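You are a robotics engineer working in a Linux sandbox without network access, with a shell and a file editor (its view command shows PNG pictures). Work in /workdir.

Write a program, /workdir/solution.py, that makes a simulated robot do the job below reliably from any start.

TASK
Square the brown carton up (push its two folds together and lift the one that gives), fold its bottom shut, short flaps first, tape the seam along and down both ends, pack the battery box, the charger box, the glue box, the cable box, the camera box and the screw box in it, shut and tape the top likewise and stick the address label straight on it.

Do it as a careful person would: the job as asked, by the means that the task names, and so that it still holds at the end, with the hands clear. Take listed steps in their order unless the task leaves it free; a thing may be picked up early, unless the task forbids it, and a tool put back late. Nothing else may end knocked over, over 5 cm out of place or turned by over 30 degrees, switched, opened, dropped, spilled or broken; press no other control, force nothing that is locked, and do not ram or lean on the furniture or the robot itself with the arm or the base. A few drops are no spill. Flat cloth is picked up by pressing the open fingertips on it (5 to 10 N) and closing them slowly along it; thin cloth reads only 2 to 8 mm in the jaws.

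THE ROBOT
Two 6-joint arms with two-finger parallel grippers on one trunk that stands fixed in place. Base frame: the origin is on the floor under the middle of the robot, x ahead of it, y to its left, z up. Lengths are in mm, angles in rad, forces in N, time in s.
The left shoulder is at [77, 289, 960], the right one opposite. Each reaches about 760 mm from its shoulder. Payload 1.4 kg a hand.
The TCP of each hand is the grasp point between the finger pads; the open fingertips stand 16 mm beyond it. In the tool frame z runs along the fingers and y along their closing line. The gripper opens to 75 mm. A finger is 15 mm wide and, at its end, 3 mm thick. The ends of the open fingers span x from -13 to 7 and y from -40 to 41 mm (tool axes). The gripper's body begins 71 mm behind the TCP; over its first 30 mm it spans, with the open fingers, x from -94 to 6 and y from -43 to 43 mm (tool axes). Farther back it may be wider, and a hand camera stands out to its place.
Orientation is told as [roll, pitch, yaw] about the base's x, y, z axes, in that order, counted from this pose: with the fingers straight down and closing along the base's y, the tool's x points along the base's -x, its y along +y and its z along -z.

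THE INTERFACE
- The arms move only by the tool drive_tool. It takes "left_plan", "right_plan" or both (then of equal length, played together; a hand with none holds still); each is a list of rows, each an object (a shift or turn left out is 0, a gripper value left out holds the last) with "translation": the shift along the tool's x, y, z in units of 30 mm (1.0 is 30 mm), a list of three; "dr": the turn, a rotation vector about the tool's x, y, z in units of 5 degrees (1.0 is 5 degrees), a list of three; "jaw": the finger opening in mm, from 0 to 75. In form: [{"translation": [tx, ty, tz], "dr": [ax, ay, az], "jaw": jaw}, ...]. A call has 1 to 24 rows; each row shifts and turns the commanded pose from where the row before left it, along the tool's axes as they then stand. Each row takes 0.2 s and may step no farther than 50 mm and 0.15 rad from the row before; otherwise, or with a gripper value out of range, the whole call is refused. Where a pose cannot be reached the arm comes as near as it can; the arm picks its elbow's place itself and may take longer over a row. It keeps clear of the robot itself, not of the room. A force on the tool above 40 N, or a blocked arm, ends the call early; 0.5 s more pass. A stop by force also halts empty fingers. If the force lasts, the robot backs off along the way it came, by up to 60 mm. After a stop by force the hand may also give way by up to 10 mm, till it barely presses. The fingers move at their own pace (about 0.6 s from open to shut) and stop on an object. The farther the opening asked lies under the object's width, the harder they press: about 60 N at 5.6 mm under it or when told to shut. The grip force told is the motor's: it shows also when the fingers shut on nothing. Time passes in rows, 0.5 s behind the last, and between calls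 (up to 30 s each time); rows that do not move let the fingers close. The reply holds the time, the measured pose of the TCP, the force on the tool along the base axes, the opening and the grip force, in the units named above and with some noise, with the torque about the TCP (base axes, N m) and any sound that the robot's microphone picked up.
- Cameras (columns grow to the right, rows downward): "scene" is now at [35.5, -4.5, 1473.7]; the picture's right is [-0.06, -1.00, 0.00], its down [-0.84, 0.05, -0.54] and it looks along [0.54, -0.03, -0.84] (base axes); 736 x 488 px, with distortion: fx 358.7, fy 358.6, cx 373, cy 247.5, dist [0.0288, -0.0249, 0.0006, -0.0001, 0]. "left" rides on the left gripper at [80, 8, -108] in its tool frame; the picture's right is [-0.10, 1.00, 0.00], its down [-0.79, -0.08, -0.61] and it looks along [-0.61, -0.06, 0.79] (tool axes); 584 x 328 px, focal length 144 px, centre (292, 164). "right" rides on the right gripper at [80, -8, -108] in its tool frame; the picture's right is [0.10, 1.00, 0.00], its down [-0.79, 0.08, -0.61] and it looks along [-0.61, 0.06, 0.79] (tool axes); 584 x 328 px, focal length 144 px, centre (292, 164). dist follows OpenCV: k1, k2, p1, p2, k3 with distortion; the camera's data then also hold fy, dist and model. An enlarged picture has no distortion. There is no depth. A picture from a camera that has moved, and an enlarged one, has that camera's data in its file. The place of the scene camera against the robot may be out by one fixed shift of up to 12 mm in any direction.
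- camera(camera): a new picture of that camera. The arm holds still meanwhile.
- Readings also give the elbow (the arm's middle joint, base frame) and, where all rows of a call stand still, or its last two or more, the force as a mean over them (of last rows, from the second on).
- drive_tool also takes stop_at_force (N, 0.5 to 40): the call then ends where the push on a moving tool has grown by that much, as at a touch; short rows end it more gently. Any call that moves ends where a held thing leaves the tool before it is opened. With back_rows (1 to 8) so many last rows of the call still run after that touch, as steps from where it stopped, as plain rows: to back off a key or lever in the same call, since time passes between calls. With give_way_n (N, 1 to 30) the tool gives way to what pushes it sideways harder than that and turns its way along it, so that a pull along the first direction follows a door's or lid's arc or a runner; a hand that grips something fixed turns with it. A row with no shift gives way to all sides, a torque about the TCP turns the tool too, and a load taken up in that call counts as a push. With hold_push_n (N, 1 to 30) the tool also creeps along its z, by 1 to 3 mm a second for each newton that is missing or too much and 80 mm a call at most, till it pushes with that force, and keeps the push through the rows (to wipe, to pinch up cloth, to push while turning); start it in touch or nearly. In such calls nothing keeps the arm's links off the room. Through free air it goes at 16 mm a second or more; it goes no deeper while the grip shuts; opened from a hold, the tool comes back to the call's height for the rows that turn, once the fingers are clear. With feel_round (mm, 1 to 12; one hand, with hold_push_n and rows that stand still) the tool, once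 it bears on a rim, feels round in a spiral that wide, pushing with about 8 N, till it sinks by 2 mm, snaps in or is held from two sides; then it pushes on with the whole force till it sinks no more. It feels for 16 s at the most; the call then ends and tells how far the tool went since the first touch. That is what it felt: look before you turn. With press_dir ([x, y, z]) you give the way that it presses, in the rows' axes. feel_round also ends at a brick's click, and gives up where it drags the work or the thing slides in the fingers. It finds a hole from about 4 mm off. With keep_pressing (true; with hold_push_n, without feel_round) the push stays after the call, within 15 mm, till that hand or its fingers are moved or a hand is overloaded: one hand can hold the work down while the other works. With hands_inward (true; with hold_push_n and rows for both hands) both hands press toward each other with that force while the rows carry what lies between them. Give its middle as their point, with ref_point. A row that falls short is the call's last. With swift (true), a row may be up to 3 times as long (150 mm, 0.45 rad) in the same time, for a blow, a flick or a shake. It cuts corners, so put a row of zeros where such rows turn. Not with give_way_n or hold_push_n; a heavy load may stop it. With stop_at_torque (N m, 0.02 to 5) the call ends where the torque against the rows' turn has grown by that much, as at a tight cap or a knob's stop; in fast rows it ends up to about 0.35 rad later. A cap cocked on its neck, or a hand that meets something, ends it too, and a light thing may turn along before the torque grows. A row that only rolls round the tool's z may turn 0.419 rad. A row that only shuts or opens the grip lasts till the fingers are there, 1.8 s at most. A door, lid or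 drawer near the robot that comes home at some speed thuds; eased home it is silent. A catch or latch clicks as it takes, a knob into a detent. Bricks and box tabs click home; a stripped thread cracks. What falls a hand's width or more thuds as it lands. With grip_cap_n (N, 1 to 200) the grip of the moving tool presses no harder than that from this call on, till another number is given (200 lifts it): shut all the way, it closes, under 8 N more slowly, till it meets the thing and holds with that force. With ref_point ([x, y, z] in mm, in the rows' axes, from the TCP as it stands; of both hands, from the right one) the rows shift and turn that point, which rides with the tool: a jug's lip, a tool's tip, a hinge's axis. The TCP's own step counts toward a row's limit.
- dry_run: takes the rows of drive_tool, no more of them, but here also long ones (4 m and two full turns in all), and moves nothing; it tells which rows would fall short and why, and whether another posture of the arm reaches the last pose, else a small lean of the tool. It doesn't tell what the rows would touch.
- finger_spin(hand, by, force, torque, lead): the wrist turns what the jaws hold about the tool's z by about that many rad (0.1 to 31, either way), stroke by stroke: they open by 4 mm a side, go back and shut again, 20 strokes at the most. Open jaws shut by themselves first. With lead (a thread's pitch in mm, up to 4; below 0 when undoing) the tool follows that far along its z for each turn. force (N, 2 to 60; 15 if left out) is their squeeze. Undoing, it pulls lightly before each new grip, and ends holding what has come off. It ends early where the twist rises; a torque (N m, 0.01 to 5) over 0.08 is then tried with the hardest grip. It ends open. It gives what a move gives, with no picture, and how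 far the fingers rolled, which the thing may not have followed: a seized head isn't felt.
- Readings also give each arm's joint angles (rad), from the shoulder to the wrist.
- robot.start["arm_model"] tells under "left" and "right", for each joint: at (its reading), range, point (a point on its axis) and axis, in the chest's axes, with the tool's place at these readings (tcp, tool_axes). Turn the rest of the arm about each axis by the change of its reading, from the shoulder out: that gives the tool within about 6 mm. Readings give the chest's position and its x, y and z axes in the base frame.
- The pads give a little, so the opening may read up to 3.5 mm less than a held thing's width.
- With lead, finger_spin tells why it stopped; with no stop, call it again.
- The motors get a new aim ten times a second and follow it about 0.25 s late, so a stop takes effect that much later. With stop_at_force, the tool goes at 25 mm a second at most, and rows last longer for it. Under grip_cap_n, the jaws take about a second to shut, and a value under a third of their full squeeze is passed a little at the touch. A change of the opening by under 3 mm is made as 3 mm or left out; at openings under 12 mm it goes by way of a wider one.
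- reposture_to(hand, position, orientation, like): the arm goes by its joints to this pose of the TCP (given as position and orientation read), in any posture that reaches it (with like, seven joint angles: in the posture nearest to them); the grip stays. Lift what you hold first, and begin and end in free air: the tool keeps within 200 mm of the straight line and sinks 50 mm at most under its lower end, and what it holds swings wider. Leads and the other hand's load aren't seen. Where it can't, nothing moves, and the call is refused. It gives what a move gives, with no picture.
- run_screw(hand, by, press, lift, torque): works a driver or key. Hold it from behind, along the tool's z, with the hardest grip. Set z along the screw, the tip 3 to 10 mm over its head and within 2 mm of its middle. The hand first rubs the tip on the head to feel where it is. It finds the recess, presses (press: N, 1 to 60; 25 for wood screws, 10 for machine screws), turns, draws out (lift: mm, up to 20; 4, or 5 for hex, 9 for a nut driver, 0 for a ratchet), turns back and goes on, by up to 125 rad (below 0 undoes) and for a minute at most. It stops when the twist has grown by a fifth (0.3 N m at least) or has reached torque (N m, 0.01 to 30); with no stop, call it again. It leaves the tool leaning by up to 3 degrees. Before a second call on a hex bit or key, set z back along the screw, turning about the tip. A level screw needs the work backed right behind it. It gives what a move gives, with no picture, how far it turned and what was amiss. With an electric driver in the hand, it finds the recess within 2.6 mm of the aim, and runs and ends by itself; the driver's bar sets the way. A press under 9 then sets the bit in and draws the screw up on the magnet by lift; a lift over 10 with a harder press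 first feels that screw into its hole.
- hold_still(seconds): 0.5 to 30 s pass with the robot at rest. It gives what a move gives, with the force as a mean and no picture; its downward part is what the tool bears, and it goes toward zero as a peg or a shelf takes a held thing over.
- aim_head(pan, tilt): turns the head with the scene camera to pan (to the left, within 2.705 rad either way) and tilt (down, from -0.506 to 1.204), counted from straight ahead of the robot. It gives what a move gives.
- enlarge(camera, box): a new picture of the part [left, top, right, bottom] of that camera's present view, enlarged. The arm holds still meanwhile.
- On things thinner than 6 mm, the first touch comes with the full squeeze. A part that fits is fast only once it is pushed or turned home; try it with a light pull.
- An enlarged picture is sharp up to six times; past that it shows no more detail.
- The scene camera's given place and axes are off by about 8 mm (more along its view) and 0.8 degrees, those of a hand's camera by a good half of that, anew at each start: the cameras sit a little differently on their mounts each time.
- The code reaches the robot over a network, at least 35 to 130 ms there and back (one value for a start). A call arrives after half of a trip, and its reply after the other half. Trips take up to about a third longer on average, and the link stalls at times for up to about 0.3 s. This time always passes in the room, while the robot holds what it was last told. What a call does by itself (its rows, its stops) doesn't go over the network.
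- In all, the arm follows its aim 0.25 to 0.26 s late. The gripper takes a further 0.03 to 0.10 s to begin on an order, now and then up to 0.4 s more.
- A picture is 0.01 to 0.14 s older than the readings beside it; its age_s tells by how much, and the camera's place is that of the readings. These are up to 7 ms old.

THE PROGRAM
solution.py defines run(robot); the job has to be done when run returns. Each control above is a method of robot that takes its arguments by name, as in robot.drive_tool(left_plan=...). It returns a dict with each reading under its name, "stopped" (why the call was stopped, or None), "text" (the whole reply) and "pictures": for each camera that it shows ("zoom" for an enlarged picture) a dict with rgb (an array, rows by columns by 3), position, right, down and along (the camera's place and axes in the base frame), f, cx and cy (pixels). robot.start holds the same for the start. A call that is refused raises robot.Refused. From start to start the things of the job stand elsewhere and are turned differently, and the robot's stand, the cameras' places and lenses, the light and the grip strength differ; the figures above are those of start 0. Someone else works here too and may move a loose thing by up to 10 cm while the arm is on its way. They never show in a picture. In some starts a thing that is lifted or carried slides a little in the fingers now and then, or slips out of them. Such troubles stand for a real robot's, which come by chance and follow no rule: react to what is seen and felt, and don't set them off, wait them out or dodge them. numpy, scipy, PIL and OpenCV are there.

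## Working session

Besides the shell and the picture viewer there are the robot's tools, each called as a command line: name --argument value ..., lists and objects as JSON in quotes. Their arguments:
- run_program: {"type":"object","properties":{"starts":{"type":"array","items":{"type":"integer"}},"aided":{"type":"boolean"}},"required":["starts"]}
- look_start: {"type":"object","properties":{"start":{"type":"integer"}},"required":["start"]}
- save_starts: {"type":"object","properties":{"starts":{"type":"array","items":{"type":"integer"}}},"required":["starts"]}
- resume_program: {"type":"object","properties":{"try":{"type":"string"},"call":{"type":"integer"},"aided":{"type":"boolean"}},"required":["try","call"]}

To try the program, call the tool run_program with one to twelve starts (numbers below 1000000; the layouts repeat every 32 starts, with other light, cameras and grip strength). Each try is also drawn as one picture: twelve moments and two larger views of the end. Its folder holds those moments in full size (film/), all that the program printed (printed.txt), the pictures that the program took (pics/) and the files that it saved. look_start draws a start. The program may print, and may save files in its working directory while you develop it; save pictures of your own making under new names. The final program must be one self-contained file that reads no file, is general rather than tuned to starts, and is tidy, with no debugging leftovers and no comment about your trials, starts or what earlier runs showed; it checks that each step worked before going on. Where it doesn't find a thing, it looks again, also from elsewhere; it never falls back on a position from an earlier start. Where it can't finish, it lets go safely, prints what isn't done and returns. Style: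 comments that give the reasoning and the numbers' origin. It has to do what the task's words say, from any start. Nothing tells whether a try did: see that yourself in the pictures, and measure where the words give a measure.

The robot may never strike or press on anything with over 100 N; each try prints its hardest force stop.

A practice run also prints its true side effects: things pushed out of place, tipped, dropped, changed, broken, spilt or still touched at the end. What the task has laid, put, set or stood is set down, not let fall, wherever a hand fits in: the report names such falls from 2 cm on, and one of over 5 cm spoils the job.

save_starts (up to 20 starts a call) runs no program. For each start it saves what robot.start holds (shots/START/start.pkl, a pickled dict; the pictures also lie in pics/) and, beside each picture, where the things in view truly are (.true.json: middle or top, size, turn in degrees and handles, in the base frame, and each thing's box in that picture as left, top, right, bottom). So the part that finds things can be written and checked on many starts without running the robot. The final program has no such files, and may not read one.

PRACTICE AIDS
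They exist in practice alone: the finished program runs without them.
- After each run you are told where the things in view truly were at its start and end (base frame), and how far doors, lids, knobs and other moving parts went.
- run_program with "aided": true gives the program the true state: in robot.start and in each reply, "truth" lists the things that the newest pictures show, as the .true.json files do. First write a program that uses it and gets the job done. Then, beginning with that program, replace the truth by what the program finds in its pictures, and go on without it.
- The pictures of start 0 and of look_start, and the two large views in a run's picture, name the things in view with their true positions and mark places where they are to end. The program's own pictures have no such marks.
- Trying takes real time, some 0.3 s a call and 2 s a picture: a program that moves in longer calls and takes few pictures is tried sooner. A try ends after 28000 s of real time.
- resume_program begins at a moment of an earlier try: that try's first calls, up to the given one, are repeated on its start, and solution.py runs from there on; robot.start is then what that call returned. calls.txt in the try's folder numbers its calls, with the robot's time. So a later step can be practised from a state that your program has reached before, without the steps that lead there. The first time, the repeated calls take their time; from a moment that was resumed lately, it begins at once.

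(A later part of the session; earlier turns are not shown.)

run_program --starts '[1070,1071,1072,1073,1074,1075,1076,1077,1078,1079,1080,1100]'

```text
start 1070: the program ran to its end; ended at 1789 s after 980 calls; force stops 0; side effects: none; picture: runs/126_start1070/film.png
truly, at the start (base frame, mm): brown carton middle [390.0, -205.0, 742.0], turned -90.0 degrees; battery box middle [285.0, -15.0, 749.0], turned 2.0 degrees; brown carton inside top [345.0, -205.0, 828.0], turned -90.0 degrees; charger box middle [240.0, 65.0, 757.0], turned -93.0 degrees; glue box middle [343.0, 63.0, 753.0], turned 13.0 degrees; cable box middle [415.0, -15.0, 752.0], turned -2.0 degrees; camera box middle [421.0, 141.0, 751.0], turned 111.0 degrees; screw box middle [286.0, 201.0, 750.0], turned 6.0 degrees; address label middle [565.0, 50.0, 815.0], turned -90.0 degrees; brown carton left bottom flap middle [300.0, -170.0, 749.0], turned to 0.0 degrees (shut 90.0, open 0.0); brown carton front bottom flap middle [296.0, -205.0, 742.0], turned to 0.0 degrees (shut 90.0, open 0.0); brown carton left wall middle [390.0, -170.0, 749.0], turned to 2.0 degrees (shut 90.0, open 0.0); brown carton back bottom flap middle [296.0, -375.0, 752.0], turned to 0.0 degrees (shut 90.0, open 0.0); brown carton left top flap middle [480.0, -170.0, 749.0], turned to 0.0 degrees (shut 90.0, open 0.0); brown carton back wall middle [390.0, -375.0, 752.0], turned to 178.0 degrees (shut 90.0, open 0.0); brown carton front top flap middle [484.0, -205.0, 742.0], turned to 0.0 degrees (shut 90.0, open 0.0)
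truly, at the end (base frame, mm): brown carton middle [348.0, -7.0, 915.0], turned -90.0 degrees; battery box middle [421.0, 330.0, 749.0], turned 1.0 degrees; charger box middle [330.0, 331.0, 757.0], turned 92.0 degrees; glue box middle [376.0, 256.0, 753.0], turned 1.0 degrees; cable box middle [394.0, 197.0, 752.0], turned 0.0 degrees; camera box middle [255.0, 330.0, 751.0], turned 91.0 degrees; screw box middle [286.0, 208.0, 750.0], turned -46.0 degrees; address label middle [565.0, 50.0, 815.0], turned -90.0 degrees; red tape gun middle [385.0, -665.0, 769.0], turned -4.0 degrees
truly, parts that move: brown carton left bottom flap turns from 90 (shut) to 0 (open) degrees: 0 at the start, -0.8 to 156.3 on the way, 90.4 at the end; brown carton front bottom flap turns from 90 (shut) to 0 (open) degrees: 0 at the start, -2 to 90.3 on the way, 89.4 at the end; brown carton left wall turns from 90 (shut) to 0 (open) degrees: 2 at the start, 2 to 93 on the way, 91.7 at the end; brown carton back bottom flap turns from 90 (shut) to 0 (open) degrees: 0 at the start, -1.5 to 90.4 on the way, 88.5 at the end; brown carton left top flap turns from 90 (shut) to 0 (open) degrees: 0 at the start, 0 to 0 on the way, 0 at the end; brown carton back wall turns from 90 (shut) to 0 (open) degrees: 178 at the start, 45 to 178 on the way, 88.3 at the end; brown carton front top flap turns from 90 (shut) to 0 (open) degrees: 0 at the start, 0 to 1.1 on the way, 1.1 at the end; brown carton back top flap turns from 90 (shut) to 0 (open) degrees: 0 at the start, 0 to 1.2 on the way, 1 at the end
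make room: a move was cut short (row 11 (row 11: the arm would meet the robot's body; short by 5.0 mm and 0.052 rad))
stand it upright: the carton does not tip over
stand it upright: the carton does not tip over
stand it upright: the carton does not tip over
stand it upright: the carton does not tip over
stand it upright: the carton does not tip over
stand it upright: the carton does not tip over
Not done: stand it upright; pack the battery box; pack the charger box; pack the glue box; pack the cable box; pack the camera box; pack the screw box; fold the top flaps; tape the top; stick the label on

start 1071: the program ran to its end; ended at 1407 s after 829 calls; force stops 0; side effects: none; picture: runs/126_start1071/film.png
truly, at the start (base frame, mm): brown carton middle [495.0, -231.0, 742.0], turned -76.0 degrees; battery box middle [428.0, 159.0, 749.0], turned 4.0 degrees; brown carton inside top [452.0, -242.0, 828.0], turned -76.0 degrees; charger box middle [525.0, 56.0, 757.0], turned 91.0 degrees; glue box middle [490.0, 362.0, 753.0], turned -143.0 degrees; cable box middle [618.0, 113.0, 752.0], turned -106.0 degrees; camera box middle [493.0, 264.0, 751.0], turned -168.0 degrees; screw box middle [611.0, -43.0, 750.0], turned -157.0 degrees; address label middle [596.0, 263.0, 815.0], turned -95.0 degrees; brown carton left bottom flap middle [399.0, -219.0, 749.0], turned to 0.0 degrees (shut 90.0, open 0.0); brown carton front bottom flap middle [404.0, -254.0, 742.0], turned to 0.0 degrees (shut 90.0, open 0.0); brown carton left wall middle [486.0, -197.0, 749.0], turned to 2.0 degrees (shut 90.0, open 0.0); brown carton left top flap middle [573.0, -175.0, 749.0], turned to 0.0 degrees (shut 90.0, open 0.0); brown carton back bottom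 flap middle [446.0, -419.0, 752.0], turned to 0.0 degrees (shut 90.0, open 0.0); brown carton front top flap middle [586.0, -208.0, 742.0], turned to 0.0 degrees (shut 90.0, open 0.0); brown carton back wall middle [537.0, -396.0, 752.0], turned to 178.0 degrees (shut 90.0, open 0.0)
truly, at the end (base frame, mm): brown carton middle [503.0, -29.0, 792.0], turned -46.0 degrees; address label middle [417.0, -129.0, 845.0], turned -136.0 degrees
truly, parts that move: brown carton left bottom flap turns from 90 (shut) to 0 (open) degrees: 0 at the start, -1 to 154.7 on the way, 89.7 at the end; brown carton front bottom flap turns from 90 (shut) to 0 (open) degrees: 0 at the start, -0.1 to 90.4 on the way, 90 at the end; brown carton left wall turns from 90 (shut) to 0 (open) degrees: 2 at the start, 2 to 93.5 on the way, 87.7 at the end; brown carton left top flap turns from 90 (shut) to 0 (open) degrees: 0 at the start, -0.9 to 159.2 on the way, 93.8 at the end; brown carton back bottom flap turns from 90 (shut) to 0 (open) degrees: 0 at the start, 0 to 90.4 on the way, 90 at the end; brown carton front top flap turns from 90 (shut) to 0 (open) degrees: 0 at the start, -1.5 to 90.4 on the way, 90.2 at the end; brown carton back wall turns from 90 (shut) to 0 (open) degrees: 178 at the start, 45 to 178 on the way, 92.3 at the end; brown carton back top flap turns from 90 (shut) to 0 (open) degrees: 0 at the start, 0 to 90.3 on the way, 90.1 at the end
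The parcel is packed, taped and labelled.

start 1072: the program ran to its end; ended at 1269 s after 736 calls; force stops 0; side effects: none; picture: runs/126_start1072/film.png
truly, at the start (base frame, mm): brown carton middle [472.0, -89.0, 742.0], turned -79.0 degrees; battery box middle [499.0, 136.0, 749.0], turned -145.0 degrees; brown carton inside top [429.0, -98.0, 828.0], turned -79.0 degrees; charger box middle [501.0, 250.0, 757.0], turned -119.0 degrees; glue box middle [520.0, 388.0, 753.0], turned -87.0 degrees; cable box middle [605.0, 242.0, 752.0], turned -1.0 degrees; camera box middle [602.0, 405.0, 751.0], turned -20.0 degrees; screw box middle [403.0, 315.0, 750.0], turned -59.0 degrees; address label middle [754.0, 227.0, 815.0], turned -60.0 degrees; brown carton left bottom flap middle [377.0, -72.0, 749.0], turned to 0.0 degrees (shut 90.0, open 0.0); brown carton front bottom flap middle [380.0, -107.0, 742.0], turned to 0.0 degrees (shut 90.0, open 0.0); brown carton left wall middle [466.0, -54.0, 749.0], turned to 2.0 degrees (shut 90.0, open 0.0); brown carton back bottom flap middle [414.0, -274.0, 752.0], turned to 0.0 degrees (shut 90.0, open 0.0); brown carton left top flap middle [554.0, -37.0, 749.0], turned to 0.0 degrees (shut 90.0, open 0.0); brown carton back wall middle [506.0, -256.0, 752.0], turned to 178.0 degrees (shut 90.0, open 0.0); brown carton back top flap middle [598.0, -237.0, 752.0], turned to 0.0 degrees (shut 90.0, open 0.0)
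truly, at the end (base frame, mm): brown carton middle [485.0, -28.0, 792.0], turned -44.0 degrees; address label middle [401.0, -132.0, 845.0], turned -134.0 degrees
truly, parts that move: brown carton left bottom flap turns from 90 (shut) to 0 (open) degrees: 0 at the start, 0 to 150.4 on the way, 89.7 at the end; brown carton front bottom flap turns from 90 (shut) to 0 (open) degrees: 0 at the start, -0.1 to 90.3 on the way, 90 at the end; brown carton left wall turns from 90 (shut) to 0 (open) degrees: 2 at the start, 2 to 92.9 on the way, 90.9 at the end; brown carton back bottom flap turns from 90 (shut) to 0 (open) degrees: 0 at the start, 0 to 90.3 on the way, 90 at the end; brown carton left top flap turns from 90 (shut) to 0 (open) degrees: 0 at the start, 0 to 153.7 on the way, 90.8 at the end; brown carton back wall turns from 90 (shut) to 0 (open) degrees: 178 at the start, 45 to 178 on the way, 89.1 at the end; brown carton back top flap turns from 90 (shut) to 0 (open) degrees: 0 at the start, -0.3 to 90.3 on the way, 90.1 at the end; brown carton front top flap turns from 90 (shut) to 0 (open) degrees: 0 at the start, -1.4 to 90.3 on the way, 90.2 at the end
The parcel is packed, taped and labelled.

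start 1073: the program ran to its end; ended at 1340 s after 750 calls; force stops 0; side effects: none; picture: runs/126_start1073/film.png
truly, at the start (base frame, mm): battery box middle [440.0, 125.0, 749.0], turned -5.0 degrees; brown carton inside top [478.0, -110.0, 828.0], turned -105.0 degrees; charger box middle [372.0, 358.0, 757.0], turned 110.0 degrees; glue box middle [646.0, 340.0, 753.0], turned 147.0 degrees; cable box middle [500.0, 373.0, 752.0], turned -43.0 degrees; camera box middle [488.0, 252.0, 751.0], turned -101.0 degrees; screw box middle [588.0, 140.0, 750.0], turned -66.0 degrees; address label middle [699.0, 166.0, 815.0], turned -111.0 degrees; brown carton left bottom flap middle [444.0, -64.0, 749.0], turned to 0.0 degrees (shut 90.0, open 0.0); brown carton front bottom flap middle [431.0, -97.0, 742.0], turned to 0.0 degrees (shut 90.0, open 0.0); brown carton back bottom flap middle [386.0, -261.0, 752.0], turned to 0.0 degrees (shut 90.0, open 0.0); brown carton left wall middle [531.0, -88.0, 749.0], turned to 2.0 degrees (shut 90.0, open 0.0); brown carton back wall middle [476.0, -286.0, 752.0], turned to 178.0 degrees (shut 90.0, open 0.0); label feeder middle [723.0, 157.0, 777.0], turned -111.0 degrees; brown carton left top flap middle [617.0, -112.0, 749.0], turned to 0.0 degrees (shut 90.0, open 0.0)
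truly, at the end (base frame, mm): brown carton middle [506.0, -12.0, 792.0], turned -44.0 degrees; address label middle [425.0, -113.0, 845.0], turned -134.0 degrees
truly, parts that move: brown carton left bottom flap turns from 90 (shut) to 0 (open) degrees: 0 at the start, 0 to 156.5 on the way, 89.7 at the end; brown carton front bottom flap turns from 90 (shut) to 0 (open) degrees: 0 at the start, -0.1 to 90.4 on the way, 90 at the end; brown carton back bottom flap turns from 90 (shut) to 0 (open) degrees: 0 at the start, 0 to 90.4 on the way, 90 at the end; brown carton left wall turns from 90 (shut) to 0 (open) degrees: 2 at the start, 2 to 94.7 on the way, 87.7 at the end; brown carton back wall turns from 90 (shut) to 0 (open) degrees: 178 at the start, 45 to 178 on the way, 92.3 at the end; brown carton left top flap turns from 90 (shut) to 0 (open) degrees: 0 at the start, -0.4 to 159.9 on the way, 94.5 at the end; brown carton right bottom flap turns from 90 (shut) to 0 (open) degrees: -0 at the start, -0 to 155.1 on the way, 89.7 at the end; brown carton front top flap turns from 90 (shut) to 0 (open) degrees: 0 at the start, -1.4 to 90.4 on the way, 90.2 at the end
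The parcel is packed, taped and labelled.

start 1074: the program ran to its end; ended at 1487 s after 847 calls; force stops 0; side effects: none; picture: runs/126_start1074/film.png
truly, at the start (base frame, mm): brown carton middle [364.0, -332.0, 742.0], turned -91.0 degrees; battery box middle [304.0, -118.0, 749.0], turned 38.0 degrees; brown carton inside top [320.0, -331.0, 828.0], turned -91.0 degrees; charger box middle [377.0, 21.0, 757.0], turned 16.0 degrees; glue box middle [275.0, 40.0, 753.0], turned 54.0 degrees; cable box middle [442.0, -74.0, 752.0], turned -14.0 degrees; camera box middle [328.0, 143.0, 751.0], turned 112.0 degrees; screw box middle [482.0, 42.0, 750.0], turned -46.0 degrees; address label middle [581.0, 20.0, 815.0], turned -90.0 degrees; brown carton left bottom flap middle [275.0, -295.0, 749.0], turned to 0.0 degrees (shut 90.0, open 0.0); brown carton front bottom flap middle [271.0, -330.0, 742.0], turned to 0.0 degrees (shut 90.0, open 0.0); brown carton left wall middle [365.0, -297.0, 749.0], turned to 2.0 degrees (shut 90.0, open 0.0); brown carton back bottom flap middle [267.0, -500.0, 752.0], turned to 0.0 degrees (shut 90.0, open 0.0); brown carton back wall middle [360.0, -502.0, 752.0], turned to 178.0 degrees (shut 90.0, open 0.0); brown carton left top flap middle [455.0, -299.0, 749.0], turned to 0.0 degrees (shut 90.0, open 0.0); brown carton front top flap middle [458.0, -335.0, 742.0], turned to 0.0 degrees (shut 90.0, open 0.0)
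truly, at the end (base frame, mm): brown carton middle [501.0, -81.0, 792.0], turned -44.0 degrees; address label middle [411.0, -182.0, 845.0], turned -134.0 degrees; red tape gun middle [433.0, -682.0, 769.0], turned -5.0 degrees
truly, parts that move: brown carton left bottom flap turns from 90 (shut) to 0 (open) degrees: 0 at the start, -1.2 to 158.3 on the way, 89.7 at the end; brown carton front bottom flap turns from 90 (shut) to 0 (open) degrees: 0 at the start, -1.2 to 90.5 on the way, 90 at the end; brown carton left wall turns from 90 (shut) to 0 (open) degrees: 2 at the start, 2 to 93 on the way, 90.6 at the end; brown carton back bottom flap turns from 90 (shut) to 0 (open) degrees: 0 at the start, -1.4 to 90.5 on the way, 90 at the end; brown carton back wall turns from 90 (shut) to 0 (open) degrees: 178 at the start, 45 to 178 on the way, 89.4 at the end; brown carton left top flap turns from 90 (shut) to 0 (open) degrees: 0 at the start, 0 to 153.3 on the way, 90.7 at the end; brown carton front top flap turns from 90 (shut) to 0 (open) degrees: 0 at the start, -0.2 to 90.4 on the way, 90.3 at the end; brown carton back top flap turns from 90 (shut) to 0 (open) degrees: 0 at the start, -0.4 to 90.4 on the way, 90.1 at the end
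make room: the fingers did not close on the screw
tape the top: a move was cut short (stopped in row 10 (right hand): the held thing left the tool; the commanded pose is now the measured one)
the gun has slipped out
The parcel is packed, taped and labelled.

start 1075: the program ran to its end; ended at 1331 s after 748 calls; force stops 0; side effects: none; picture: runs/126_start1075/film.png
truly, at the start (base frame, mm): brown carton middle [482.0, -23.0, 742.0], turned -75.0 degrees; battery box middle [333.0, 139.0, 749.0], turned -29.0 degrees; brown carton inside top [439.0, -35.0, 828.0], turned -75.0 degrees; charger box middle [343.0, 254.0, 757.0], turned -23.0 degrees; glue box middle [514.0, 265.0, 753.0], turned 80.0 degrees; cable box middle [321.0, 376.0, 752.0], turned -53.0 degrees; camera box middle [673.0, 101.0, 751.0], turned -119.0 degrees; screw box middle [441.0, 265.0, 750.0], turned 91.0 degrees; address label middle [633.0, 225.0, 815.0], turned -80.0 degrees; brown carton left bottom flap middle [386.0, -13.0, 749.0], turned to 0.0 degrees (shut 90.0, open 0.0); brown carton front bottom flap middle [391.0, -48.0, 742.0], turned to 0.0 degrees (shut 90.0, open 0.0); brown carton back bottom flap middle [436.0, -212.0, 752.0], turned to 0.0 degrees (shut 90.0, open 0.0); brown carton left wall middle [473.0, 11.0, 749.0], turned to 2.0 degrees (shut 90.0, open 0.0); brown carton back wall middle [526.0, -187.0, 752.0], turned to 178.0 degrees (shut 90.0, open 0.0); brown carton left top flap middle [560.0, 34.0, 749.0], turned to 0.0 degrees (shut 90.0, open 0.0); brown carton back top flap middle [617.0, -163.0, 752.0], turned to 0.0 degrees (shut 90.0, open 0.0)
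truly, at the end (base frame, mm): brown carton middle [491.0, -37.0, 792.0], turned -45.0 degrees; address label middle [407.0, -136.0, 845.0], turned -135.0 degrees
truly, parts that move: brown carton left bottom flap turns from 90 (shut) to 0 (open) degrees: 0 at the start, 0 to 158.8 on the way, 89.7 at the end; brown carton front bottom flap turns from 90 (shut) to 0 (open) degrees: 0 at the start, -0.1 to 90.6 on the way, 90 at the end; brown carton back bottom flap turns from 90 (shut) to 0 (open) degrees: 0 at the start, 0 to 90.6 on the way, 90 at the end; brown carton left wall turns from 90 (shut) to 0 (open) degrees: 2 at the start, 2 to 93 on the way, 89.7 at the end; brown carton back wall turns from 90 (shut) to 0 (open) degrees: 178 at the start, 45 to 178 on the way, 90.3 at the end; brown carton left top flap turns from 90 (shut) to 0 (open) degrees: 0 at the start, -1.5 to 155 on the way, 91.8 at the end; brown carton back top flap turns from 90 (shut) to 0 (open) degrees: 0 at the start, 0 to 90.4 on the way, 90.2 at the end; brown carton front top flap turns from 90 (shut) to 0 (open) degrees: 0 at the start, -1.5 to 90.4 on the way, 90.3 at the end
The parcel is packed, taped and labelled.

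start 1076: the program ran to its end; ended at 1778 s after 944 calls; force stops 0; side effects: none; picture: runs/126_start1076/film.png
truly, at the start (base frame, mm): brown carton middle [395.0, -302.0, 742.0], turned -9.0 degrees; battery box middle [323.0, -38.0, 749.0], turned -24.0 degrees; brown carton inside top [389.0, -346.0, 828.0], turned -9.0 degrees; charger box middle [346.0, 79.0, 757.0], turned -108.0 degrees; glue box middle [499.0, 49.0, 753.0], turned -120.0 degrees; cable box middle [452.0, -96.0, 752.0], turned 103.0 degrees; camera box middle [543.0, -86.0, 751.0], turned -55.0 degrees; screw box middle [578.0, 164.0, 750.0], turned -51.0 degrees; address label middle [633.0, -51.0, 815.0], turned -83.0 degrees; brown carton left wall middle [361.0, -297.0, 749.0], turned to 2.0 degrees (shut 90.0, open 0.0); brown carton left top flap middle [375.0, -208.0, 749.0], turned to 0.0 degrees (shut 90.0, open 0.0); brown carton front top flap middle [410.0, -209.0, 742.0], turned to 0.0 degrees (shut 90.0, open 0.0); brown carton left bottom flap middle [347.0, -385.0, 749.0], turned to 0.0 degrees (shut 90.0, open 0.0); brown carton front bottom flap middle [381.0, -395.0, 742.0], turned to 0.0 degrees (shut 90.0, open 0.0); brown carton back wall middle [563.0, -328.0, 752.0], turned to 178.0 degrees (shut 90.0, open 0.0); brown carton back top flap middle [578.0, -235.0, 752.0], turned to 0.0 degrees (shut 90.0, open 0.0)
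truly, at the end (base frame, mm): brown carton middle [443.0, -158.0, 792.0], turned -44.0 degrees; address label middle [360.0, -259.0, 845.0], turned -133.0 degrees; brown carton back wall middle [320.0, -281.0, 792.0], turned to 88.6 degrees (shut 90.0, open 0.0); brown carton back top flap middle [349.0, -249.0, 843.0], turned to 90.1 degrees (shut 90.0, open 0.0); brown carton right top flap middle [439.0, -273.0, 839.0], turned to 90.6 degrees (shut 90.0, open 0.0); brown carton back bottom flap middle [349.0, -249.0, 742.0], turned to 90.0 degrees (shut 90.0, open 0.0); brown carton left top flap middle [323.0, -166.0, 839.0], turned to 89.9 degrees (shut 90.0, open 0.0); brown carton right wall middle [469.0, -303.0, 792.0], turned to 91.4 degrees (shut 90.0, open 0.0)
truly, parts that move: brown carton left wall turns from 90 (shut) to 0 (open) degrees: 2 at the start, 2 to 93.2 on the way, 91.4 at the end; brown carton left top flap turns from 90 (shut) to 0 (open) degrees: 0 at the start, -1.4 to 151.6 on the way, 89.9 at the end; brown carton front top flap turns from 90 (shut) to 0 (open) degrees: 0 at the start, -1.5 to 90.3 on the way, 90.2 at the end; brown carton left bottom flap turns from 90 (shut) to 0 (open) degrees: 0 at the start, -1.1 to 157.6 on the way, 89.7 at the end; brown carton front bottom flap turns from 90 (shut) to 0 (open) degrees: 0 at the start, -0.1 to 90.4 on the way, 90 at the end; brown carton back wall turns from 90 (shut) to 0 (open) degrees: 178 at the start, 45 to 178 on the way, 88.6 at the end; brown carton back top flap turns from 90 (shut) to 0 (open) degrees: 0 at the start, -0.2 to 90.3 on the way, 90.1 at the end; brown carton right top flap turns from 90 (shut) to 0 (open) degrees: -0 at the start, -0 to 153.2 on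 the way, 90.6 at the end
The parcel is packed, taped and labelled.

start 1077: the program ran to its end; ended at 1345 s after 737 calls; force stops 0; side effects: none; picture: runs/126_start1077/film.png
truly, at the start (base frame, mm): brown carton middle [437.0, -212.0, 742.0], turned -85.0 degrees; battery box middle [446.0, 323.0, 749.0], turned 21.0 degrees; brown carton inside top [393.0, -216.0, 828.0], turned -85.0 degrees; charger box middle [381.0, 109.0, 757.0], turned 30.0 degrees; glue box middle [269.0, 248.0, 753.0], turned -77.0 degrees; cable box middle [470.0, 202.0, 752.0], turned 80.0 degrees; camera box middle [277.0, -26.0, 751.0], turned 117.0 degrees; screw box middle [425.0, 12.0, 750.0], turned -100.0 degrees; address label middle [578.0, 50.0, 815.0], turned -88.0 degrees; brown carton left bottom flap middle [345.0, -185.0, 749.0], turned to 0.0 degrees (shut 90.0, open 0.0); brown carton front bottom flap middle [344.0, -220.0, 742.0], turned to 0.0 degrees (shut 90.0, open 0.0); brown carton left wall middle [435.0, -177.0, 749.0], turned to 2.0 degrees (shut 90.0, open 0.0); brown carton left top flap middle [524.0, -170.0, 749.0], turned to 0.0 degrees (shut 90.0, open 0.0); brown carton back bottom flap middle [358.0, -389.0, 752.0], turned to 0.0 degrees (shut 90.0, open 0.0); brown carton back wall middle [451.0, -382.0, 752.0], turned to 178.0 degrees (shut 90.0, open 0.0); label feeder middle [604.0, 51.0, 777.0], turned -88.0 degrees
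truly, at the end (base frame, mm): brown carton middle [479.0, -100.0, 792.0], turned -44.0 degrees; address label middle [395.0, -203.0, 845.0], turned -134.0 degrees; red tape gun middle [388.0, -578.0, 769.0], turned -5.0 degrees; brown carton back wall middle [356.0, -222.0, 792.0], turned to 89.0 degrees (shut 90.0, open 0.0)
truly, parts that move: brown carton left bottom flap turns from 90 (shut) to 0 (open) degrees: 0 at the start, -0.1 to 159.2 on the way, 89.7 at the end; brown carton front bottom flap turns from 90 (shut) to 0 (open) degrees: 0 at the start, -0.1 to 90.4 on the way, 90 at the end; brown carton left wall turns from 90 (shut) to 0 (open) degrees: 2 at the start, 2 to 93 on the way, 91 at the end; brown carton left top flap turns from 90 (shut) to 0 (open) degrees: 0 at the start, 0 to 153.7 on the way, 91.1 at the end; brown carton back bottom flap turns from 90 (shut) to 0 (open) degrees: 0 at the start, 0 to 90.5 on the way, 90 at the end; brown carton back wall turns from 90 (shut) to 0 (open) degrees: 178 at the start, 45 to 178 on the way, 89 at the end; brown carton front top flap turns from 90 (shut) to 0 (open) degrees: 0 at the start, -0.3 to 90.3 on the way, 90.2 at the end; brown carton back top flap turns from 90 (shut) to 0 (open) degrees: 0 at the start, -0.3 to 90.3 on the way, 90.1 at the end
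make room: a move was cut short (stopped in row 5 (right hand): the held thing left the tool; the commanded pose is now the measured one)
the gun has slipped out
The parcel is packed, taped and labelled.

start 1078: the program ran to its end; ended at 1043 s after 634 calls; force stops 0; side effects: order camera on the floor; order camera was dropped, not set down; picture: runs/126_start1078/film.png
truly, at the start (base frame, mm): brown carton middle [406.0, -47.0, 742.0], turned -84.0 degrees; battery box middle [335.0, 135.0, 749.0], turned 2.0 degrees; brown carton inside top [362.0, -52.0, 828.0], turned -84.0 degrees; charger box middle [294.0, 380.0, 757.0], turned -99.0 degrees; glue box middle [314.0, 270.0, 753.0], turned 29.0 degrees; cable box middle [465.0, 135.0, 752.0], turned -2.0 degrees; camera box middle [558.0, 332.0, 751.0], turned -69.0 degrees; screw box middle [432.0, 246.0, 750.0], turned -150.0 degrees; address label middle [615.0, 200.0, 815.0], turned -90.0 degrees; brown carton left bottom flap middle [313.0, -22.0, 749.0], turned to 0.0 degrees (shut 90.0, open 0.0); brown carton front bottom flap middle [313.0, -58.0, 742.0], turned to 0.0 degrees (shut 90.0, open 0.0); brown carton left wall middle [402.0, -12.0, 749.0], turned to 2.0 degrees (shut 90.0, open 0.0); brown carton back bottom flap middle [331.0, -226.0, 752.0], turned to 0.0 degrees (shut 90.0, open 0.0); brown carton back wall middle [425.0, -216.0, 752.0], turned to 178.0 degrees (shut 90.0, open 0.0); brown carton left top flap middle [491.0, -2.0, 749.0], turned to 0.0 degrees (shut 90.0, open 0.0); brown carton back top flap middle [518.0, -206.0, 752.0], turned to 0.0 degrees (shut 90.0, open 0.0)
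truly, at the end (base frame, mm): brown carton middle [477.0, -42.0, 792.0], turned -90.0 degrees; battery box middle [386.0, -42.0, 756.0], turned -90.0 degrees; brown carton inside top [390.0, -42.0, 748.0], turned -90.0 degrees; charger box middle [441.0, -48.0, 763.0], turned 90.0 degrees; glue box middle [328.0, -38.0, 760.0], turned -88.0 degrees; cable box middle [387.0, -45.0, 777.0], turned -91.0 degrees; screw box middle [432.0, 246.0, 750.0], turned -150.0 degrees; address label middle [615.0, 200.0, 815.0], turned -90.0 degrees; red tape gun middle [442.0, -517.0, 769.0], turned -7.0 degrees
truly, parts that move: brown carton left bottom flap turns from 90 (shut) to 0 (open) degrees: 0 at the start, 0 to 161.2 on the way, 90 at the end; brown carton front bottom flap turns from 90 (shut) to 0 (open) degrees: 0 at the start, -1.3 to 90.4 on the way, 90.2 at the end; brown carton left wall turns from 90 (shut) to 0 (open) degrees: 2 at the start, 2 to 93 on the way, 87.7 at the end; brown carton back bottom flap turns from 90 (shut) to 0 (open) degrees: 0 at the start, -0.8 to 90.5 on the way, 90.1 at the end; brown carton back wall turns from 90 (shut) to 0 (open) degrees: 178 at the start, 45 to 178 on the way, 92.3 at the end; brown carton left top flap turns from 90 (shut) to 0 (open) degrees: 0 at the start, 0 to 1.3 on the way, 1 at the end; brown carton back top flap turns from 90 (shut) to 0 (open) degrees: 0 at the start, 0 to 1.2 on the way, 1.2 at the end; brown carton front top flap turns from 90 (shut) to 0 (open) degrees: 0 at the start, -1.5 to 0.6 on the way, -1.5 at the end
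pack the camera box: the camera is not in sight
pack the camera box: the camera is not in sight
pack the camera box: the camera is not in sight
pack the camera box: the camera is not in sight
pack the camera box: the camera is not in sight
pack the camera box: the camera is not in sight
Not done: pack the camera box; pack the screw box; fold the top flaps; tape the top; stick the label on

start 1079: the program ran to its end; ended at 850 s after 492 calls; force stops 0; side effects: none; picture: runs/126_start1079/film.png
truly, at the start (base frame, mm): brown carton middle [422.0, -252.0, 742.0], turned -61.0 degrees; battery box middle [477.0, 87.0, 749.0], turned 77.0 degrees; brown carton inside top [384.0, -274.0, 828.0], turned -61.0 degrees; charger box middle [329.0, 282.0, 757.0], turned -101.0 degrees; glue box middle [539.0, 205.0, 753.0], turned 178.0 degrees; cable box middle [480.0, -25.0, 752.0], turned -8.0 degrees; camera box middle [389.0, 77.0, 751.0], turned 179.0 degrees; screw box middle [311.0, 93.0, 750.0], turned -116.0 degrees; address label middle [646.0, 76.0, 815.0], turned -87.0 degrees; brown carton left wall middle [405.0, -221.0, 749.0], turned to 2.0 degrees (shut 90.0, open 0.0); brown carton left bottom flap middle [327.0, -266.0, 749.0], turned to 0.0 degrees (shut 90.0, open 0.0); brown carton front bottom flap middle [341.0, -298.0, 742.0], turned to 0.0 degrees (shut 90.0, open 0.0); brown carton left top flap middle [484.0, -177.0, 749.0], turned to 0.0 degrees (shut 90.0, open 0.0); brown carton front top flap middle [504.0, -206.0, 742.0], turned to 0.0 degrees (shut 90.0, open 0.0); brown carton back wall middle [506.0, -400.0, 752.0], turned to 178.0 degrees (shut 90.0, open 0.0); brown carton back bottom flap middle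 [424.0, -446.0, 752.0], turned to 0.0 degrees (shut 90.0, open 0.0)
truly, at the end (base frame, mm): brown carton middle [476.0, -51.0, 792.0], turned -91.0 degrees; battery box middle [380.0, -39.0, 756.0], turned -92.0 degrees; brown carton inside top [389.0, -49.0, 748.0], turned -91.0 degrees; charger box middle [434.0, -41.0, 763.0], turned -90.0 degrees; glue box middle [539.0, 205.0, 753.0], turned 178.0 degrees; cable box middle [371.0, 183.0, 752.0], turned -1.0 degrees; camera box middle [398.0, 260.0, 751.0], turned 89.0 degrees; screw box middle [397.0, 349.0, 750.0], turned 180.0 degrees; address label middle [646.0, 76.0, 815.0], turned -87.0 degrees
truly, parts that move: brown carton left wall turns from 90 (shut) to 0 (open) degrees: 2 at the start, 2 to 93.5 on the way, 91.9 at the end; brown carton left bottom flap turns from 90 (shut) to 0 (open) degrees: 0 at the start, -0.5 to 156.2 on the way, 89.9 at the end; brown carton front bottom flap turns from 90 (shut) to 0 (open) degrees: 0 at the start, -1.6 to 90.4 on the way, 90.2 at the end; brown carton left top flap turns from 90 (shut) to 0 (open) degrees: 0 at the start, 0 to 0 on the way, 0 at the end; brown carton front top flap turns from 90 (shut) to 0 (open) degrees: 0 at the start, 0 to 0.7 on the way, 0.4 at the end; brown carton back wall turns from 90 (shut) to 0 (open) degrees: 178 at the start, 45 to 178 on the way, 88.1 at the end; brown carton back bottom flap turns from 90 (shut) to 0 (open) degrees: 0 at the start, -1.6 to 90.4 on the way, 90.2 at the end; brown carton back top flap turns from 90 (shut) to 0 (open) degrees: 0 at the start, 0 to 1.2 on the way, 1.2 at the end
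pack the charger box: the box lies on the table
pack the charger box: the charger lies out of reach
pack the charger box: the charger lies out of reach
pack the charger box: the charger lies out of reach
pack the charger box: the charger lies out of reach
pack the charger box: the charger lies out of reach
Not done: pack the charger box; pack the glue box; pack the cable box; pack the camera box; pack the screw box; fold the top flaps; tape the top; stick the label on

start 1080: the program ran to its end; ended at 1470 s after 871 calls; force stops 0; side effects: none; picture: runs/126_start1080/film.png
truly, at the start (base frame, mm): battery box middle [487.0, 22.0, 749.0], turned 153.0 degrees; brown carton inside top [417.0, -201.0, 828.0], turned -74.0 degrees; charger box middle [323.0, 5.0, 757.0], turned 103.0 degrees; glue box middle [449.0, 125.0, 753.0], turned 155.0 degrees; cable box middle [571.0, 145.0, 752.0], turned 16.0 degrees; camera box middle [327.0, 138.0, 751.0], turned 152.0 degrees; screw box middle [316.0, 231.0, 750.0], turned 23.0 degrees; address label middle [626.0, 26.0, 815.0], turned -119.0 degrees; brown carton left bottom flap middle [364.0, -180.0, 749.0], turned to 0.0 degrees (shut 90.0, open 0.0); brown carton front bottom flap middle [370.0, -215.0, 742.0], turned to 0.1 degrees (shut 90.0, open 0.0); brown carton left wall middle [451.0, -155.0, 749.0], turned to 2.0 degrees (shut 90.0, open 0.0); brown carton left top flap middle [537.0, -130.0, 749.0], turned to 0.0 degrees (shut 90.0, open 0.0); brown carton front top flap middle [551.0, -163.0, 742.0], turned to 0.0 degrees (shut 90.0, open 0.0); brown carton back bottom flap middle [417.0, -378.0, 752.0], turned to 0.0 degrees (shut 90.0, open 0.0); brown carton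 back wall middle [507.0, -352.0, 752.0], turned to 178.0 degrees (shut 90.0, open 0.0); brown carton back top flap middle [597.0, -326.0, 752.0], turned to -0.1 degrees (shut 90.0, open 0.0)
truly, at the end (base frame, mm): brown carton middle [487.0, -45.0, 792.0], turned -46.0 degrees; address label middle [404.0, -142.0, 845.0], turned -136.0 degrees; red tape gun middle [467.0, -571.0, 769.0], turned 4.0 degrees
truly, parts that move: brown carton left bottom flap turns from 90 (shut) to 0 (open) degrees: 0 at the start, -0.4 to 152.7 on the way, 89.7 at the end; brown carton front bottom flap turns from 90 (shut) to 0 (open) degrees: 0.1 at the start, -0.1 to 90.4 on the way, 90 at the end; brown carton left wall turns from 90 (shut) to 0 (open) degrees: 2 at the start, 2 to 93.3 on the way, 90.6 at the end; brown carton left top flap turns from 90 (shut) to 0 (open) degrees: 0 at the start, 0 to 154.1 on the way, 91 at the end; brown carton front top flap turns from 90 (shut) to 0 (open) degrees: 0 at the start, -1.5 to 90.3 on the way, 90.3 at the end; brown carton back bottom flap turns from 90 (shut) to 0 (open) degrees: 0 at the start, 0 to 90.4 on the way, 90 at the end; brown carton back wall turns from 90 (shut) to 0 (open) degrees: 178 at the start, 45 to 178 on the way, 89.4 at the end; brown carton back top flap turns from 90 (shut) to 0 (open) degrees: -0.1 at the start, -0.1 to 90.3 on the way, 90.2 at the end
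make room: the glue did not come down at its new place
The parcel is packed, taped and labelled.

start 1100: the program ran to its end; ended at 1349 s after 751 calls; force stops 0; side effects: none; picture: runs/126_start1100/film.png
truly, at the start (base frame, mm): battery box middle [282.0, 36.0, 749.0], turned -70.0 degrees; brown carton inside top [398.0, -136.0, 828.0], turned -91.0 degrees; charger box middle [276.0, 149.0, 757.0], turned -127.0 degrees; glue box middle [397.0, 315.0, 753.0], turned -144.0 degrees; cable box middle [410.0, 71.0, 752.0], turned -25.0 degrees; camera box middle [247.0, -91.0, 751.0], turned 128.0 degrees; screw box middle [434.0, 193.0, 750.0], turned -148.0 degrees; address label middle [620.0, 85.0, 815.0], turned -100.0 degrees; brown carton left bottom flap middle [354.0, -101.0, 749.0], turned to 0.0 degrees (shut 90.0, open 0.0); brown carton front bottom flap middle [349.0, -136.0, 742.0], turned to 0.0 degrees (shut 90.0, open 0.0); brown carton left wall middle [444.0, -102.0, 749.0], turned to 2.0 degrees (shut 90.0, open 0.0); brown carton back bottom flap middle [346.0, -306.0, 752.0], turned to 0.0 degrees (shut 90.0, open 0.0); brown carton back wall middle [440.0, -307.0, 752.0], turned to 178.0 degrees (shut 90.0, open 0.0); brown carton left top flap middle [533.0, -104.0, 749.0], turned to 0.0 degrees (shut 90.0, open 0.0); brown carton front top flap middle [537.0, -139.0, 742.0], turned to 0.0 degrees (shut 90.0, open 0.0); brown carton back top flap middle [534.0, -309.0, 752.0], turned to 0.0 degrees (shut 90.0, open 0.0)
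truly, at the end (base frame, mm): brown carton middle [500.0, -42.0, 792.0], turned -45.0 degrees; address label middle [411.0, -139.0, 845.0], turned -135.0 degrees; red tape gun middle [400.0, -538.0, 769.0], turned 27.0 degrees
truly, parts that move: brown carton left bottom flap turns from 90 (shut) to 0 (open) degrees: 0 at the start, 0 to 156.1 on the way, 89.7 at the end; brown carton front bottom flap turns from 90 (shut) to 0 (open) degrees: 0 at the start, -0.1 to 90.4 on the way, 90 at the end; brown carton left wall turns from 90 (shut) to 0 (open) degrees: 2 at the start, 2 to 92.9 on the way, 91.4 at the end; brown carton back bottom flap turns from 90 (shut) to 0 (open) degrees: 0 at the start, 0 to 90.4 on the way, 90 at the end; brown carton back wall turns from 90 (shut) to 0 (open) degrees: 178 at the start, 45 to 178 on the way, 88.6 at the end; brown carton left top flap turns from 90 (shut) to 0 (open) degrees: 0 at the start, 0 to 153 on the way, 90.5 at the end; brown carton front top flap turns from 90 (shut) to 0 (open) degrees: 0 at the start, -1.3 to 90.3 on the way, 90.3 at the end; brown carton back top flap turns from 90 (shut) to 0 (open) degrees: 0 at the start, 0 to 90.3 on the way, 90.1 at the end
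The parcel is packed, taped and labelled.
```

```bash
cd /workdir; grep -n PLAN runs/126_start1070/log.txt | cut -c1-200; n=$(grep -n '===== stand it' runs/126_start1070/log.txt | cut -d: -f1); sed -n "$n,$((n+85))p" runs/126_start1070/log.txt | grep -v "FIT [bgs]\|FIT c[ha][amb]" | cut -c1-175
```

```text
41:[ 48   84] PLAN [340.  -5.   0.] [ 400. -115.   41.] [340.  -5.   0.] [ 470. -220.   -8.] table [ 186. -956.  806.  374.] board [ 675.  -311.5   -0.8]
[383  694] ===== stand it upright
[384  694] FIT carton 0.91 [384] [ 398.  -109.4   39.3   91.7   90.    90.    90.    90.     0.     0.     0.     0.     1. ] | true 
[384  694] > carry
[384  694]  > keep_room
[386  699]  m20 l:[295  20 884] lag[ 0 -3  2] P[0 0 0] w0 
[387  705]  m22 r:[ 501 -234  883] lag[ 0 -1  3] P[0 0 0] w0 
[389  705]  FIT carton 0.84 [388, 389] [ 399.7 -109.3   38.9   91.6   90.    90.    90.    90.     0.     0.     0.     0.     1. ] | true 
[390  706]  m1 l:[309   1 885] lag[ 2 -2  1] P[0 0 0] w0 r:[ 486 -218  882] lag[2 0 4] P[0 0 0] w0 
[391  706]  m1 l:[313  -1 886] lag[-2  1  0] P[0 0 0] w0 r:[ 485 -218  885] lag[3 0 1] P[0 0 0] w0 
[392  707]  m1 r:[ 489 -217  888] lag[-1 -1 -2] P[0 0 0] w0 
[393  708]  m3 l:[322 -12 885] lag[-1  0  1] P[0 0 0] w0 r:[ 477 -206  887] lag[ 1 -1 -1] P[0 0 0] w0 
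[394  710]  m4 l:[326 -13 886] lag[-3 -1  0] P[ 5 -6  0] w0 r:[ 476 -203  888] lag[ 1 -2 -2] P[-5  6  0] w0 
[395  715]  m21 l:[341 120 882] lag[-1 -2  4] P[0 0 0] w0 r:[ 340 -129  884] lag[0 1 2] P[0 0 0] w0 
[396  716]  m5 l:[339 161 884] lag[ 1 -3  2] P[0 0 0] w0 r:[ 340 -169  886] lag[0 1 0] P[0 0 0] w0 
[397  720] m15 l:[152 541 982] lag[0 2 2] P[0 0 0] w0 
[398  724] m17 r:[ 150 -544  980] lag[2 2 4] P[0 0 0] w0 
[399  724] FIT carton 0.95 [399] [341.   -7.    0.5  92.   90.   90.   90.   90.    0.    0.    0.    0.    1. ] | true 
[399  724] > carry
[399  724]  > keep_room
[401  729]  m18 l:[339 158 861] lag[ 1 -2  2] P[0 0 0] w0 
[402  733]  m17 r:[ 340 -168  862] lag[ 2 -2  1] P[0 0 0] w0 
[404  733]  FIT carton 0.66 [403, 404] [340.6  -4.7   0.3  91.8  90.   90.   90.   90.    0.    0.    0.    0.    1. ] | true 
[405  734]  m1 l:[341 138 862] lag[-1 -2  1] P[0 0 0] w0 r:[ 339 -144  861] lag[ 3 -1  2] P[0 0 0] w0 
[406  735]  m1 l:[338 135 860] lag[2 0 3] P[0 0 0] w0 r:[ 339 -145  861] lag[2 0 2] P[0 0 0] w0 
[407  736]  m1 l:[341 134 864] lag[-1  1 -1] P[0 0 0] w0 r:[ 342 -145  863] lag[0 0 0] P[0 0 0] w0 
[408  737]  m3 l:[340 120 862] lag[0 0 1] P[0 0 0] w0 r:[ 339 -131  861] lag[2 1 2] P[0 0 0] w0 
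[409  738]  m4 l:[340 115 864] lag[ 0  3 -1] P[  0 -10   0] w0 r:[ 338 -126  862] lag[ 3 -1  1] P[ 0 10  0] w0 
[410  744]  m24 l:[327 116 833] lag[ 0  2 -6] P[0 0 0] w0 r:[ 327 -127  830] lag[ 0 -1 -3] P[0 0 0] w0 
[411  745]  m3 l:[327 119 832] lag[ 0 -1 -5] P[0 0 0] w0 r:[ 327 -130  830] lag[ 0  2 -2] P[0 0 0] w0 
[412  747]  m5 l:[328 161 828] lag[-1 -3 -1] P[0 0 0] w0 r:[ 327 -168  831] lag[ 0  0 -3] P[0 0 0] w0 
[413  750] m14 l:[150 544 982] lag[ 1 -1  2] P[0 0 0] w0 
[414  754] m14 r:[ 152 -548  985] lag[ 0  6 -1] P[0 0 0] w0 
[415  754] FIT carton 1.00 [415] [337.3  -9.1  -0.3  92.1  90.   90.   90.   90.    0.    0.    0.    0.    2. ] | true 
[415  754] > carry
[415  754]  > keep_room
[417  759]  m21 l:[323 155 828] lag[ 2 -1  1] P[0 0 0] w0 
[418  763]  m19 r:[ 318 -171  826] lag[ 5 -1  2] P[0 0 0] w0 
[420  763]  FIT carton 0.75 [419, 420] [337.5  -9.   -0.4  92.   90.   90.   90.   90.    0.    0.    0.    0.    2. ] | true 
[421  764]  m1 l:[324 132 827] lag[ 2 -1  1] P[0 0 0] w0 r:[ 322 -148  829] lag[ 1 -1 -1] P[0 0 0] w0 
[422  765]  m1 l:[324 131 827] lag[1 0 1] P[0 0 0] w0 
[423  767]  m3 l:[325 116 829] lag[0 0 0] P[0 0 0] w0 r:[ 320 -133  828] lag[ 4 -1  1] P[0 0 0] w0 
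[424  768]  m4 l:[324 113 829] lag[1 1 0] P[  0 -10   0] w0 r:[ 319 -130  828] lag[ 5 -2  1] P[ 0 10  0] w0 
[425  774]  m24 l:[344 115 811] lag[-4  3 -7] P[0 0 0] w0 r:[ 339 -128  803] lag[1 0 1] P[0 0 0] w0 
[426  775]  m3 l:[343 118 807] lag[-3  0 -3] P[0 0 0] w0 r:[ 341 -130  801] lag[-1  2  4] P[0 0 0] w0 
[427  776]  m5 l:[341 158 805] lag[-1  0 -1] P[0 0 0] w0 r:[ 339 -168  803] lag[1 0 2] P[0 0 0] w0 
[428  780] m15 l:[154 543 985] lag[-2  0 -1] P[0 0 0] w0 
[429  784] m14 r:[ 150 -546  985] lag[ 1  4 -1] P[0 0 0] w0 
[430  784] FIT carton 0.28 [430] [313.7 -12.4   0.3  90.7  90.   90.   90.   90.    1.5  -0.2   2.8   0.    3. ] | true 
[430  784] FIT carton 1.00 [430] [337.6 -10.3  -0.7  92.   90.   90.   90.   90.    0.5   1.1  -0.    0.    2. ] | true 
[430  784] > carry
[430  784]  > keep_room
[432  789]  m21 l:[325 152 828] lag[2 1 1] P[0 0 0] w0 
[433  793]  m19 r:[ 320 -172  828] lag[ 3 -1  0] P[0 0 0] w0 
[435  793]  FIT carton 0.72 [434, 435] [338.8  -9.3  -0.2  91.3  90.   90.   90.   90.    0.5   1.1  -0.    0.    2. ] | true 
[436  795]  m1 l:[327 131 826] lag[0 0 2] P[0 0 0] w0 r:[ 324 -150  829] lag[1 1 0] P[0 0 0] w0 
[437  796]  m1 l:[325 131 827] lag[1 0 2] P[0 0 0] w0 
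[438  796]  m1 l:[325 130 827] lag[2 1 1] P[0 0 0] w0 
[439  798]  m3 l:[328 116 830] lag[-2 -1 -1] P[0 0 0] w0 r:[ 323 -134  828] lag[2 0 1] P[0 0 0] w0 
[440  799]  m4 l:[327 112 831] lag[ 0  1 -2] P[  0 -10   0] w0 r:[ 320 -131  828] lag[ 5 -1  0] P[ 0 10  0] w0 
[441  804]  m24 l:[343 115 813] lag[-3  3 -9] P[0 0 0] w0 r:[ 340 -128  805] lag[0 0 0] P[0 0 0] w0 
[442  806]  m3 l:[343 118 810] lag[-3  0 -6] P[0 0 0] w0 r:[ 341 -130  802] lag[-1  2  3] P[0 0 0] w0 
[443  807]  m5 l:[341 157 810] lag[-1  1 -6] P[0 0 0] w0 r:[ 339 -168  804] lag[1 0 1] P[0 0 0] w0 
```

```bash
cd /workdir && sed -n 377,425p src/job.py; grep -n "^def tipping_way" -B32 -A26 src/poses.py
```

```text
    def carry(self, way_from):
        """Both fingertips squeeze the end walls and take the carton through the stops that way_from gives."""
        self.keep_room()
        arms, way = self.arms, way_from(self.carton)
        leans, mark = self.plan.pokes(way, self.scene.blocks("carton"))
        if mark < -0.6:
            raise Failed("the hands cannot get at the carton's ends")

        def go(stop, off=0.0, squeeze=0.0, effort=lambda hand: 0, lead=both(lambda hand: 0), **options):
            arms.together(lambda hand: shifted(poke_pose(hand, stop, leans[hand], off), lead[hand]),
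                          lambda hand: turn(Z, stop[1]) @ Y * -SIDE[hand] * squeeze + effort(hand), **options)

        def share(last, stop, hand):
            """Each hand bears half the weight in the air, and half the friction, a third of that, on the table."""
            half = (CARTON_WEIGHT + BOX_WEIGHT * len(self.packed)) / 2
            if way[1][0][2] > way[0][0][2] + 1:
                return half * Z * (stop is not way[-1])
            return half / 3 * unit(poke_pose(hand, stop, leans[hand])[0] - poke_pose(hand, last, leans[hand])[0])

        for hand in HANDS:
            self.scene.go(hand, poke_pose(hand, way[0], leans[hand], 40), jaw=0)
        if not self.scene.locate("carton", [self.scene.look(hand) for hand in HANDS], (8, 8, 3, 3), play=15):
            self.confirm_carton()
        way = way_from(self.carton)
        go(way[0], 17)
        arms.settle(*HANDS, within=2, tries=2)
        lead, K = both(lambda hand: 0), turn(Z, way[0][1])
        for last_try in (False, False, True):
            go(way[0], 2, lead=lead, step=5)
            go(way[0], squeeze=squeeze_for(way), lead=lead, rows=4)
            miss = both(lambda hand: K @ (K.T @ (way[0][0] - arms.spot(hand)) * (1, 0, 1)))
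            # Fingertips at unequal heights would shear the open tube; off its centre of mass, the carton would swing
            # round between them. Then they are set on anew.
            shears = not self.tipped and abs((miss["left"] - miss["right"])[2]) > 3.5
            swings = way[-1][2] and np.linalg.norm(miss["left"] + miss["right"]) / 2 > 5
            if last_try or not (shears or swings):
                break
            go(way[0], lead=lead, rows=3)
            lead = both(lambda hand: lead[hand] + miss[hand])
            go(way[0], 17, lead=lead, step=8)
        if abs(np.linalg.norm(arms.spot("left") - arms.spot("right")) - 2 * (HALF_LONG + CARD)) > 15:
            raise Failed("the fingertips are not on the end walls")
        # An arm that pauses far behind its command may be taken for blocked, and would then let go.
        with arms.without_pause():
            for last, stop in zip(way, way[1:]):
                go(stop, squeeze=squeeze_for(way), effort=functools.partial(share, last, stop), step=18, rows=3)
            go(way[-1], rows=3)
        go(way[-1], 40, step=8)

152-    """A held box just over the open top flaps."""
153-    return tip_at(local(place, 0, -12, MIDDLE[3] + HALF_HIGH + FLAP + 42), leaning(place[2], lean * 2 / 3, -lean, 90))
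154-
155-
156-def label_pose(place, along, height, roll, skew, lean=55):
157-    """One left finger over the label and one under it, pitched about its short side; skew brings the arm in from the left."""
158-    return tip_at(local(place, along, 0, height), turn(Z, place[2]) @ turn(Y, 90 - lean) @ leaning(skew, 90, 0, roll))
159-
160-
161-def label_spot(place):
162-    """On the near long flap, long side along the seam, as the board shows it."""
163-    return vec(*local(place, -42, 0, 0)[:2], place[2] - 90)
164-
165-
166-def dab_pose(spot, along, across, above=0.0):
167-    """The right fingertip on the label."""
168-    return tip_at(local(spot, along, across, TOP[3] + above), leaning(spot[2], -25, 25))
169-
170-
171-def poke_point(place, tipped, offset):
172-    """The point between the fingertips: so far from the walls' middle toward the top flaps."""
173-    return local(place, 0, 0, MIDDLE[tipped]) + turn(Z, place[2]) @ turn(Y, 90 * tipped) @ X * offset
174-
175-
176-def moving_way(start, end, tipped):
177-    """Stops that take the carton elsewhere, held over its centre of mass. On its taped bottom it is slid, as it may
178-    be too heavy for the fingertips; else it is lifted a little, so that no open flap catches on the table."""
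179-    a, b = (poke_point(place, tipped, (0, -10, 0, 18)[tipped]) for place in (start, end))
180-    way = [(a + (b - a) * t, start[2] + (end[2] - start[2]) * t, 0) for t in (0, 0.25, 0.5, 0.75, 1)]
181-    return way if tipped == 3 else [way[0], *((point + 7 * Z, yaw, 0) for point, yaw, _ in way), way[-1]]
182-
183-
184:def tipping_way(start, end, tipped):
185-    """Stops that turn the carton a quarter round its centre of mass, its lowest edge 20 mm over the table. It comes
186-    toward the robot before it goes aside, to pass the label feeder."""
187-    offset = 13 if tipped else 0
188-    a, b = poke_point(start, tipped, offset), poke_point(end, tipped + 1, offset)
189-    way = [(a, start[2], 0)]
190-    for angle in range(0, 91, 15):
191-        point = a + (b - a) * vec(sin(angle), angle / 90, 0)
192-        point[2] = TABLE + 20 + (a[2] - TABLE) * cos(angle) + (b[2] - TABLE) * sin(angle)
193-        way.append((point, start[2] + (end[2] - start[2]) * angle / 90, angle))
194-    return way + [(b - Z, end[2], 90)]
195-
196-
197-def swept_by(way):
198-    """Balls on the open tube's faces at each of these stops."""
199-    grid = np.array(list(itertools.product(np.linspace(-1, 1, 7), np.linspace(-1, 1, 7), (-1, 0, 1))))
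200-    points = np.vstack([point + grid * (HALF_HIGH + FLAP, HALF_LONG, HALF_WIDE) @ (turn(Z, yaw) @ turn(Y, angle)).T for point, yaw, angle in way])
201-    return np.column_stack([points, np.full(len(points), CARD)])
202-
203-
204-def squeeze_for(way):
205-    """Newtons on each end wall: turning the carton over in the air needs more than shifting it."""
206-    return 10.0 if way[-1][2] else 8.0
207-
208-
209-def flat_between(a, b, t):
210-    """The flat carton part of the way from one place to another, turning about its own middle."""
```

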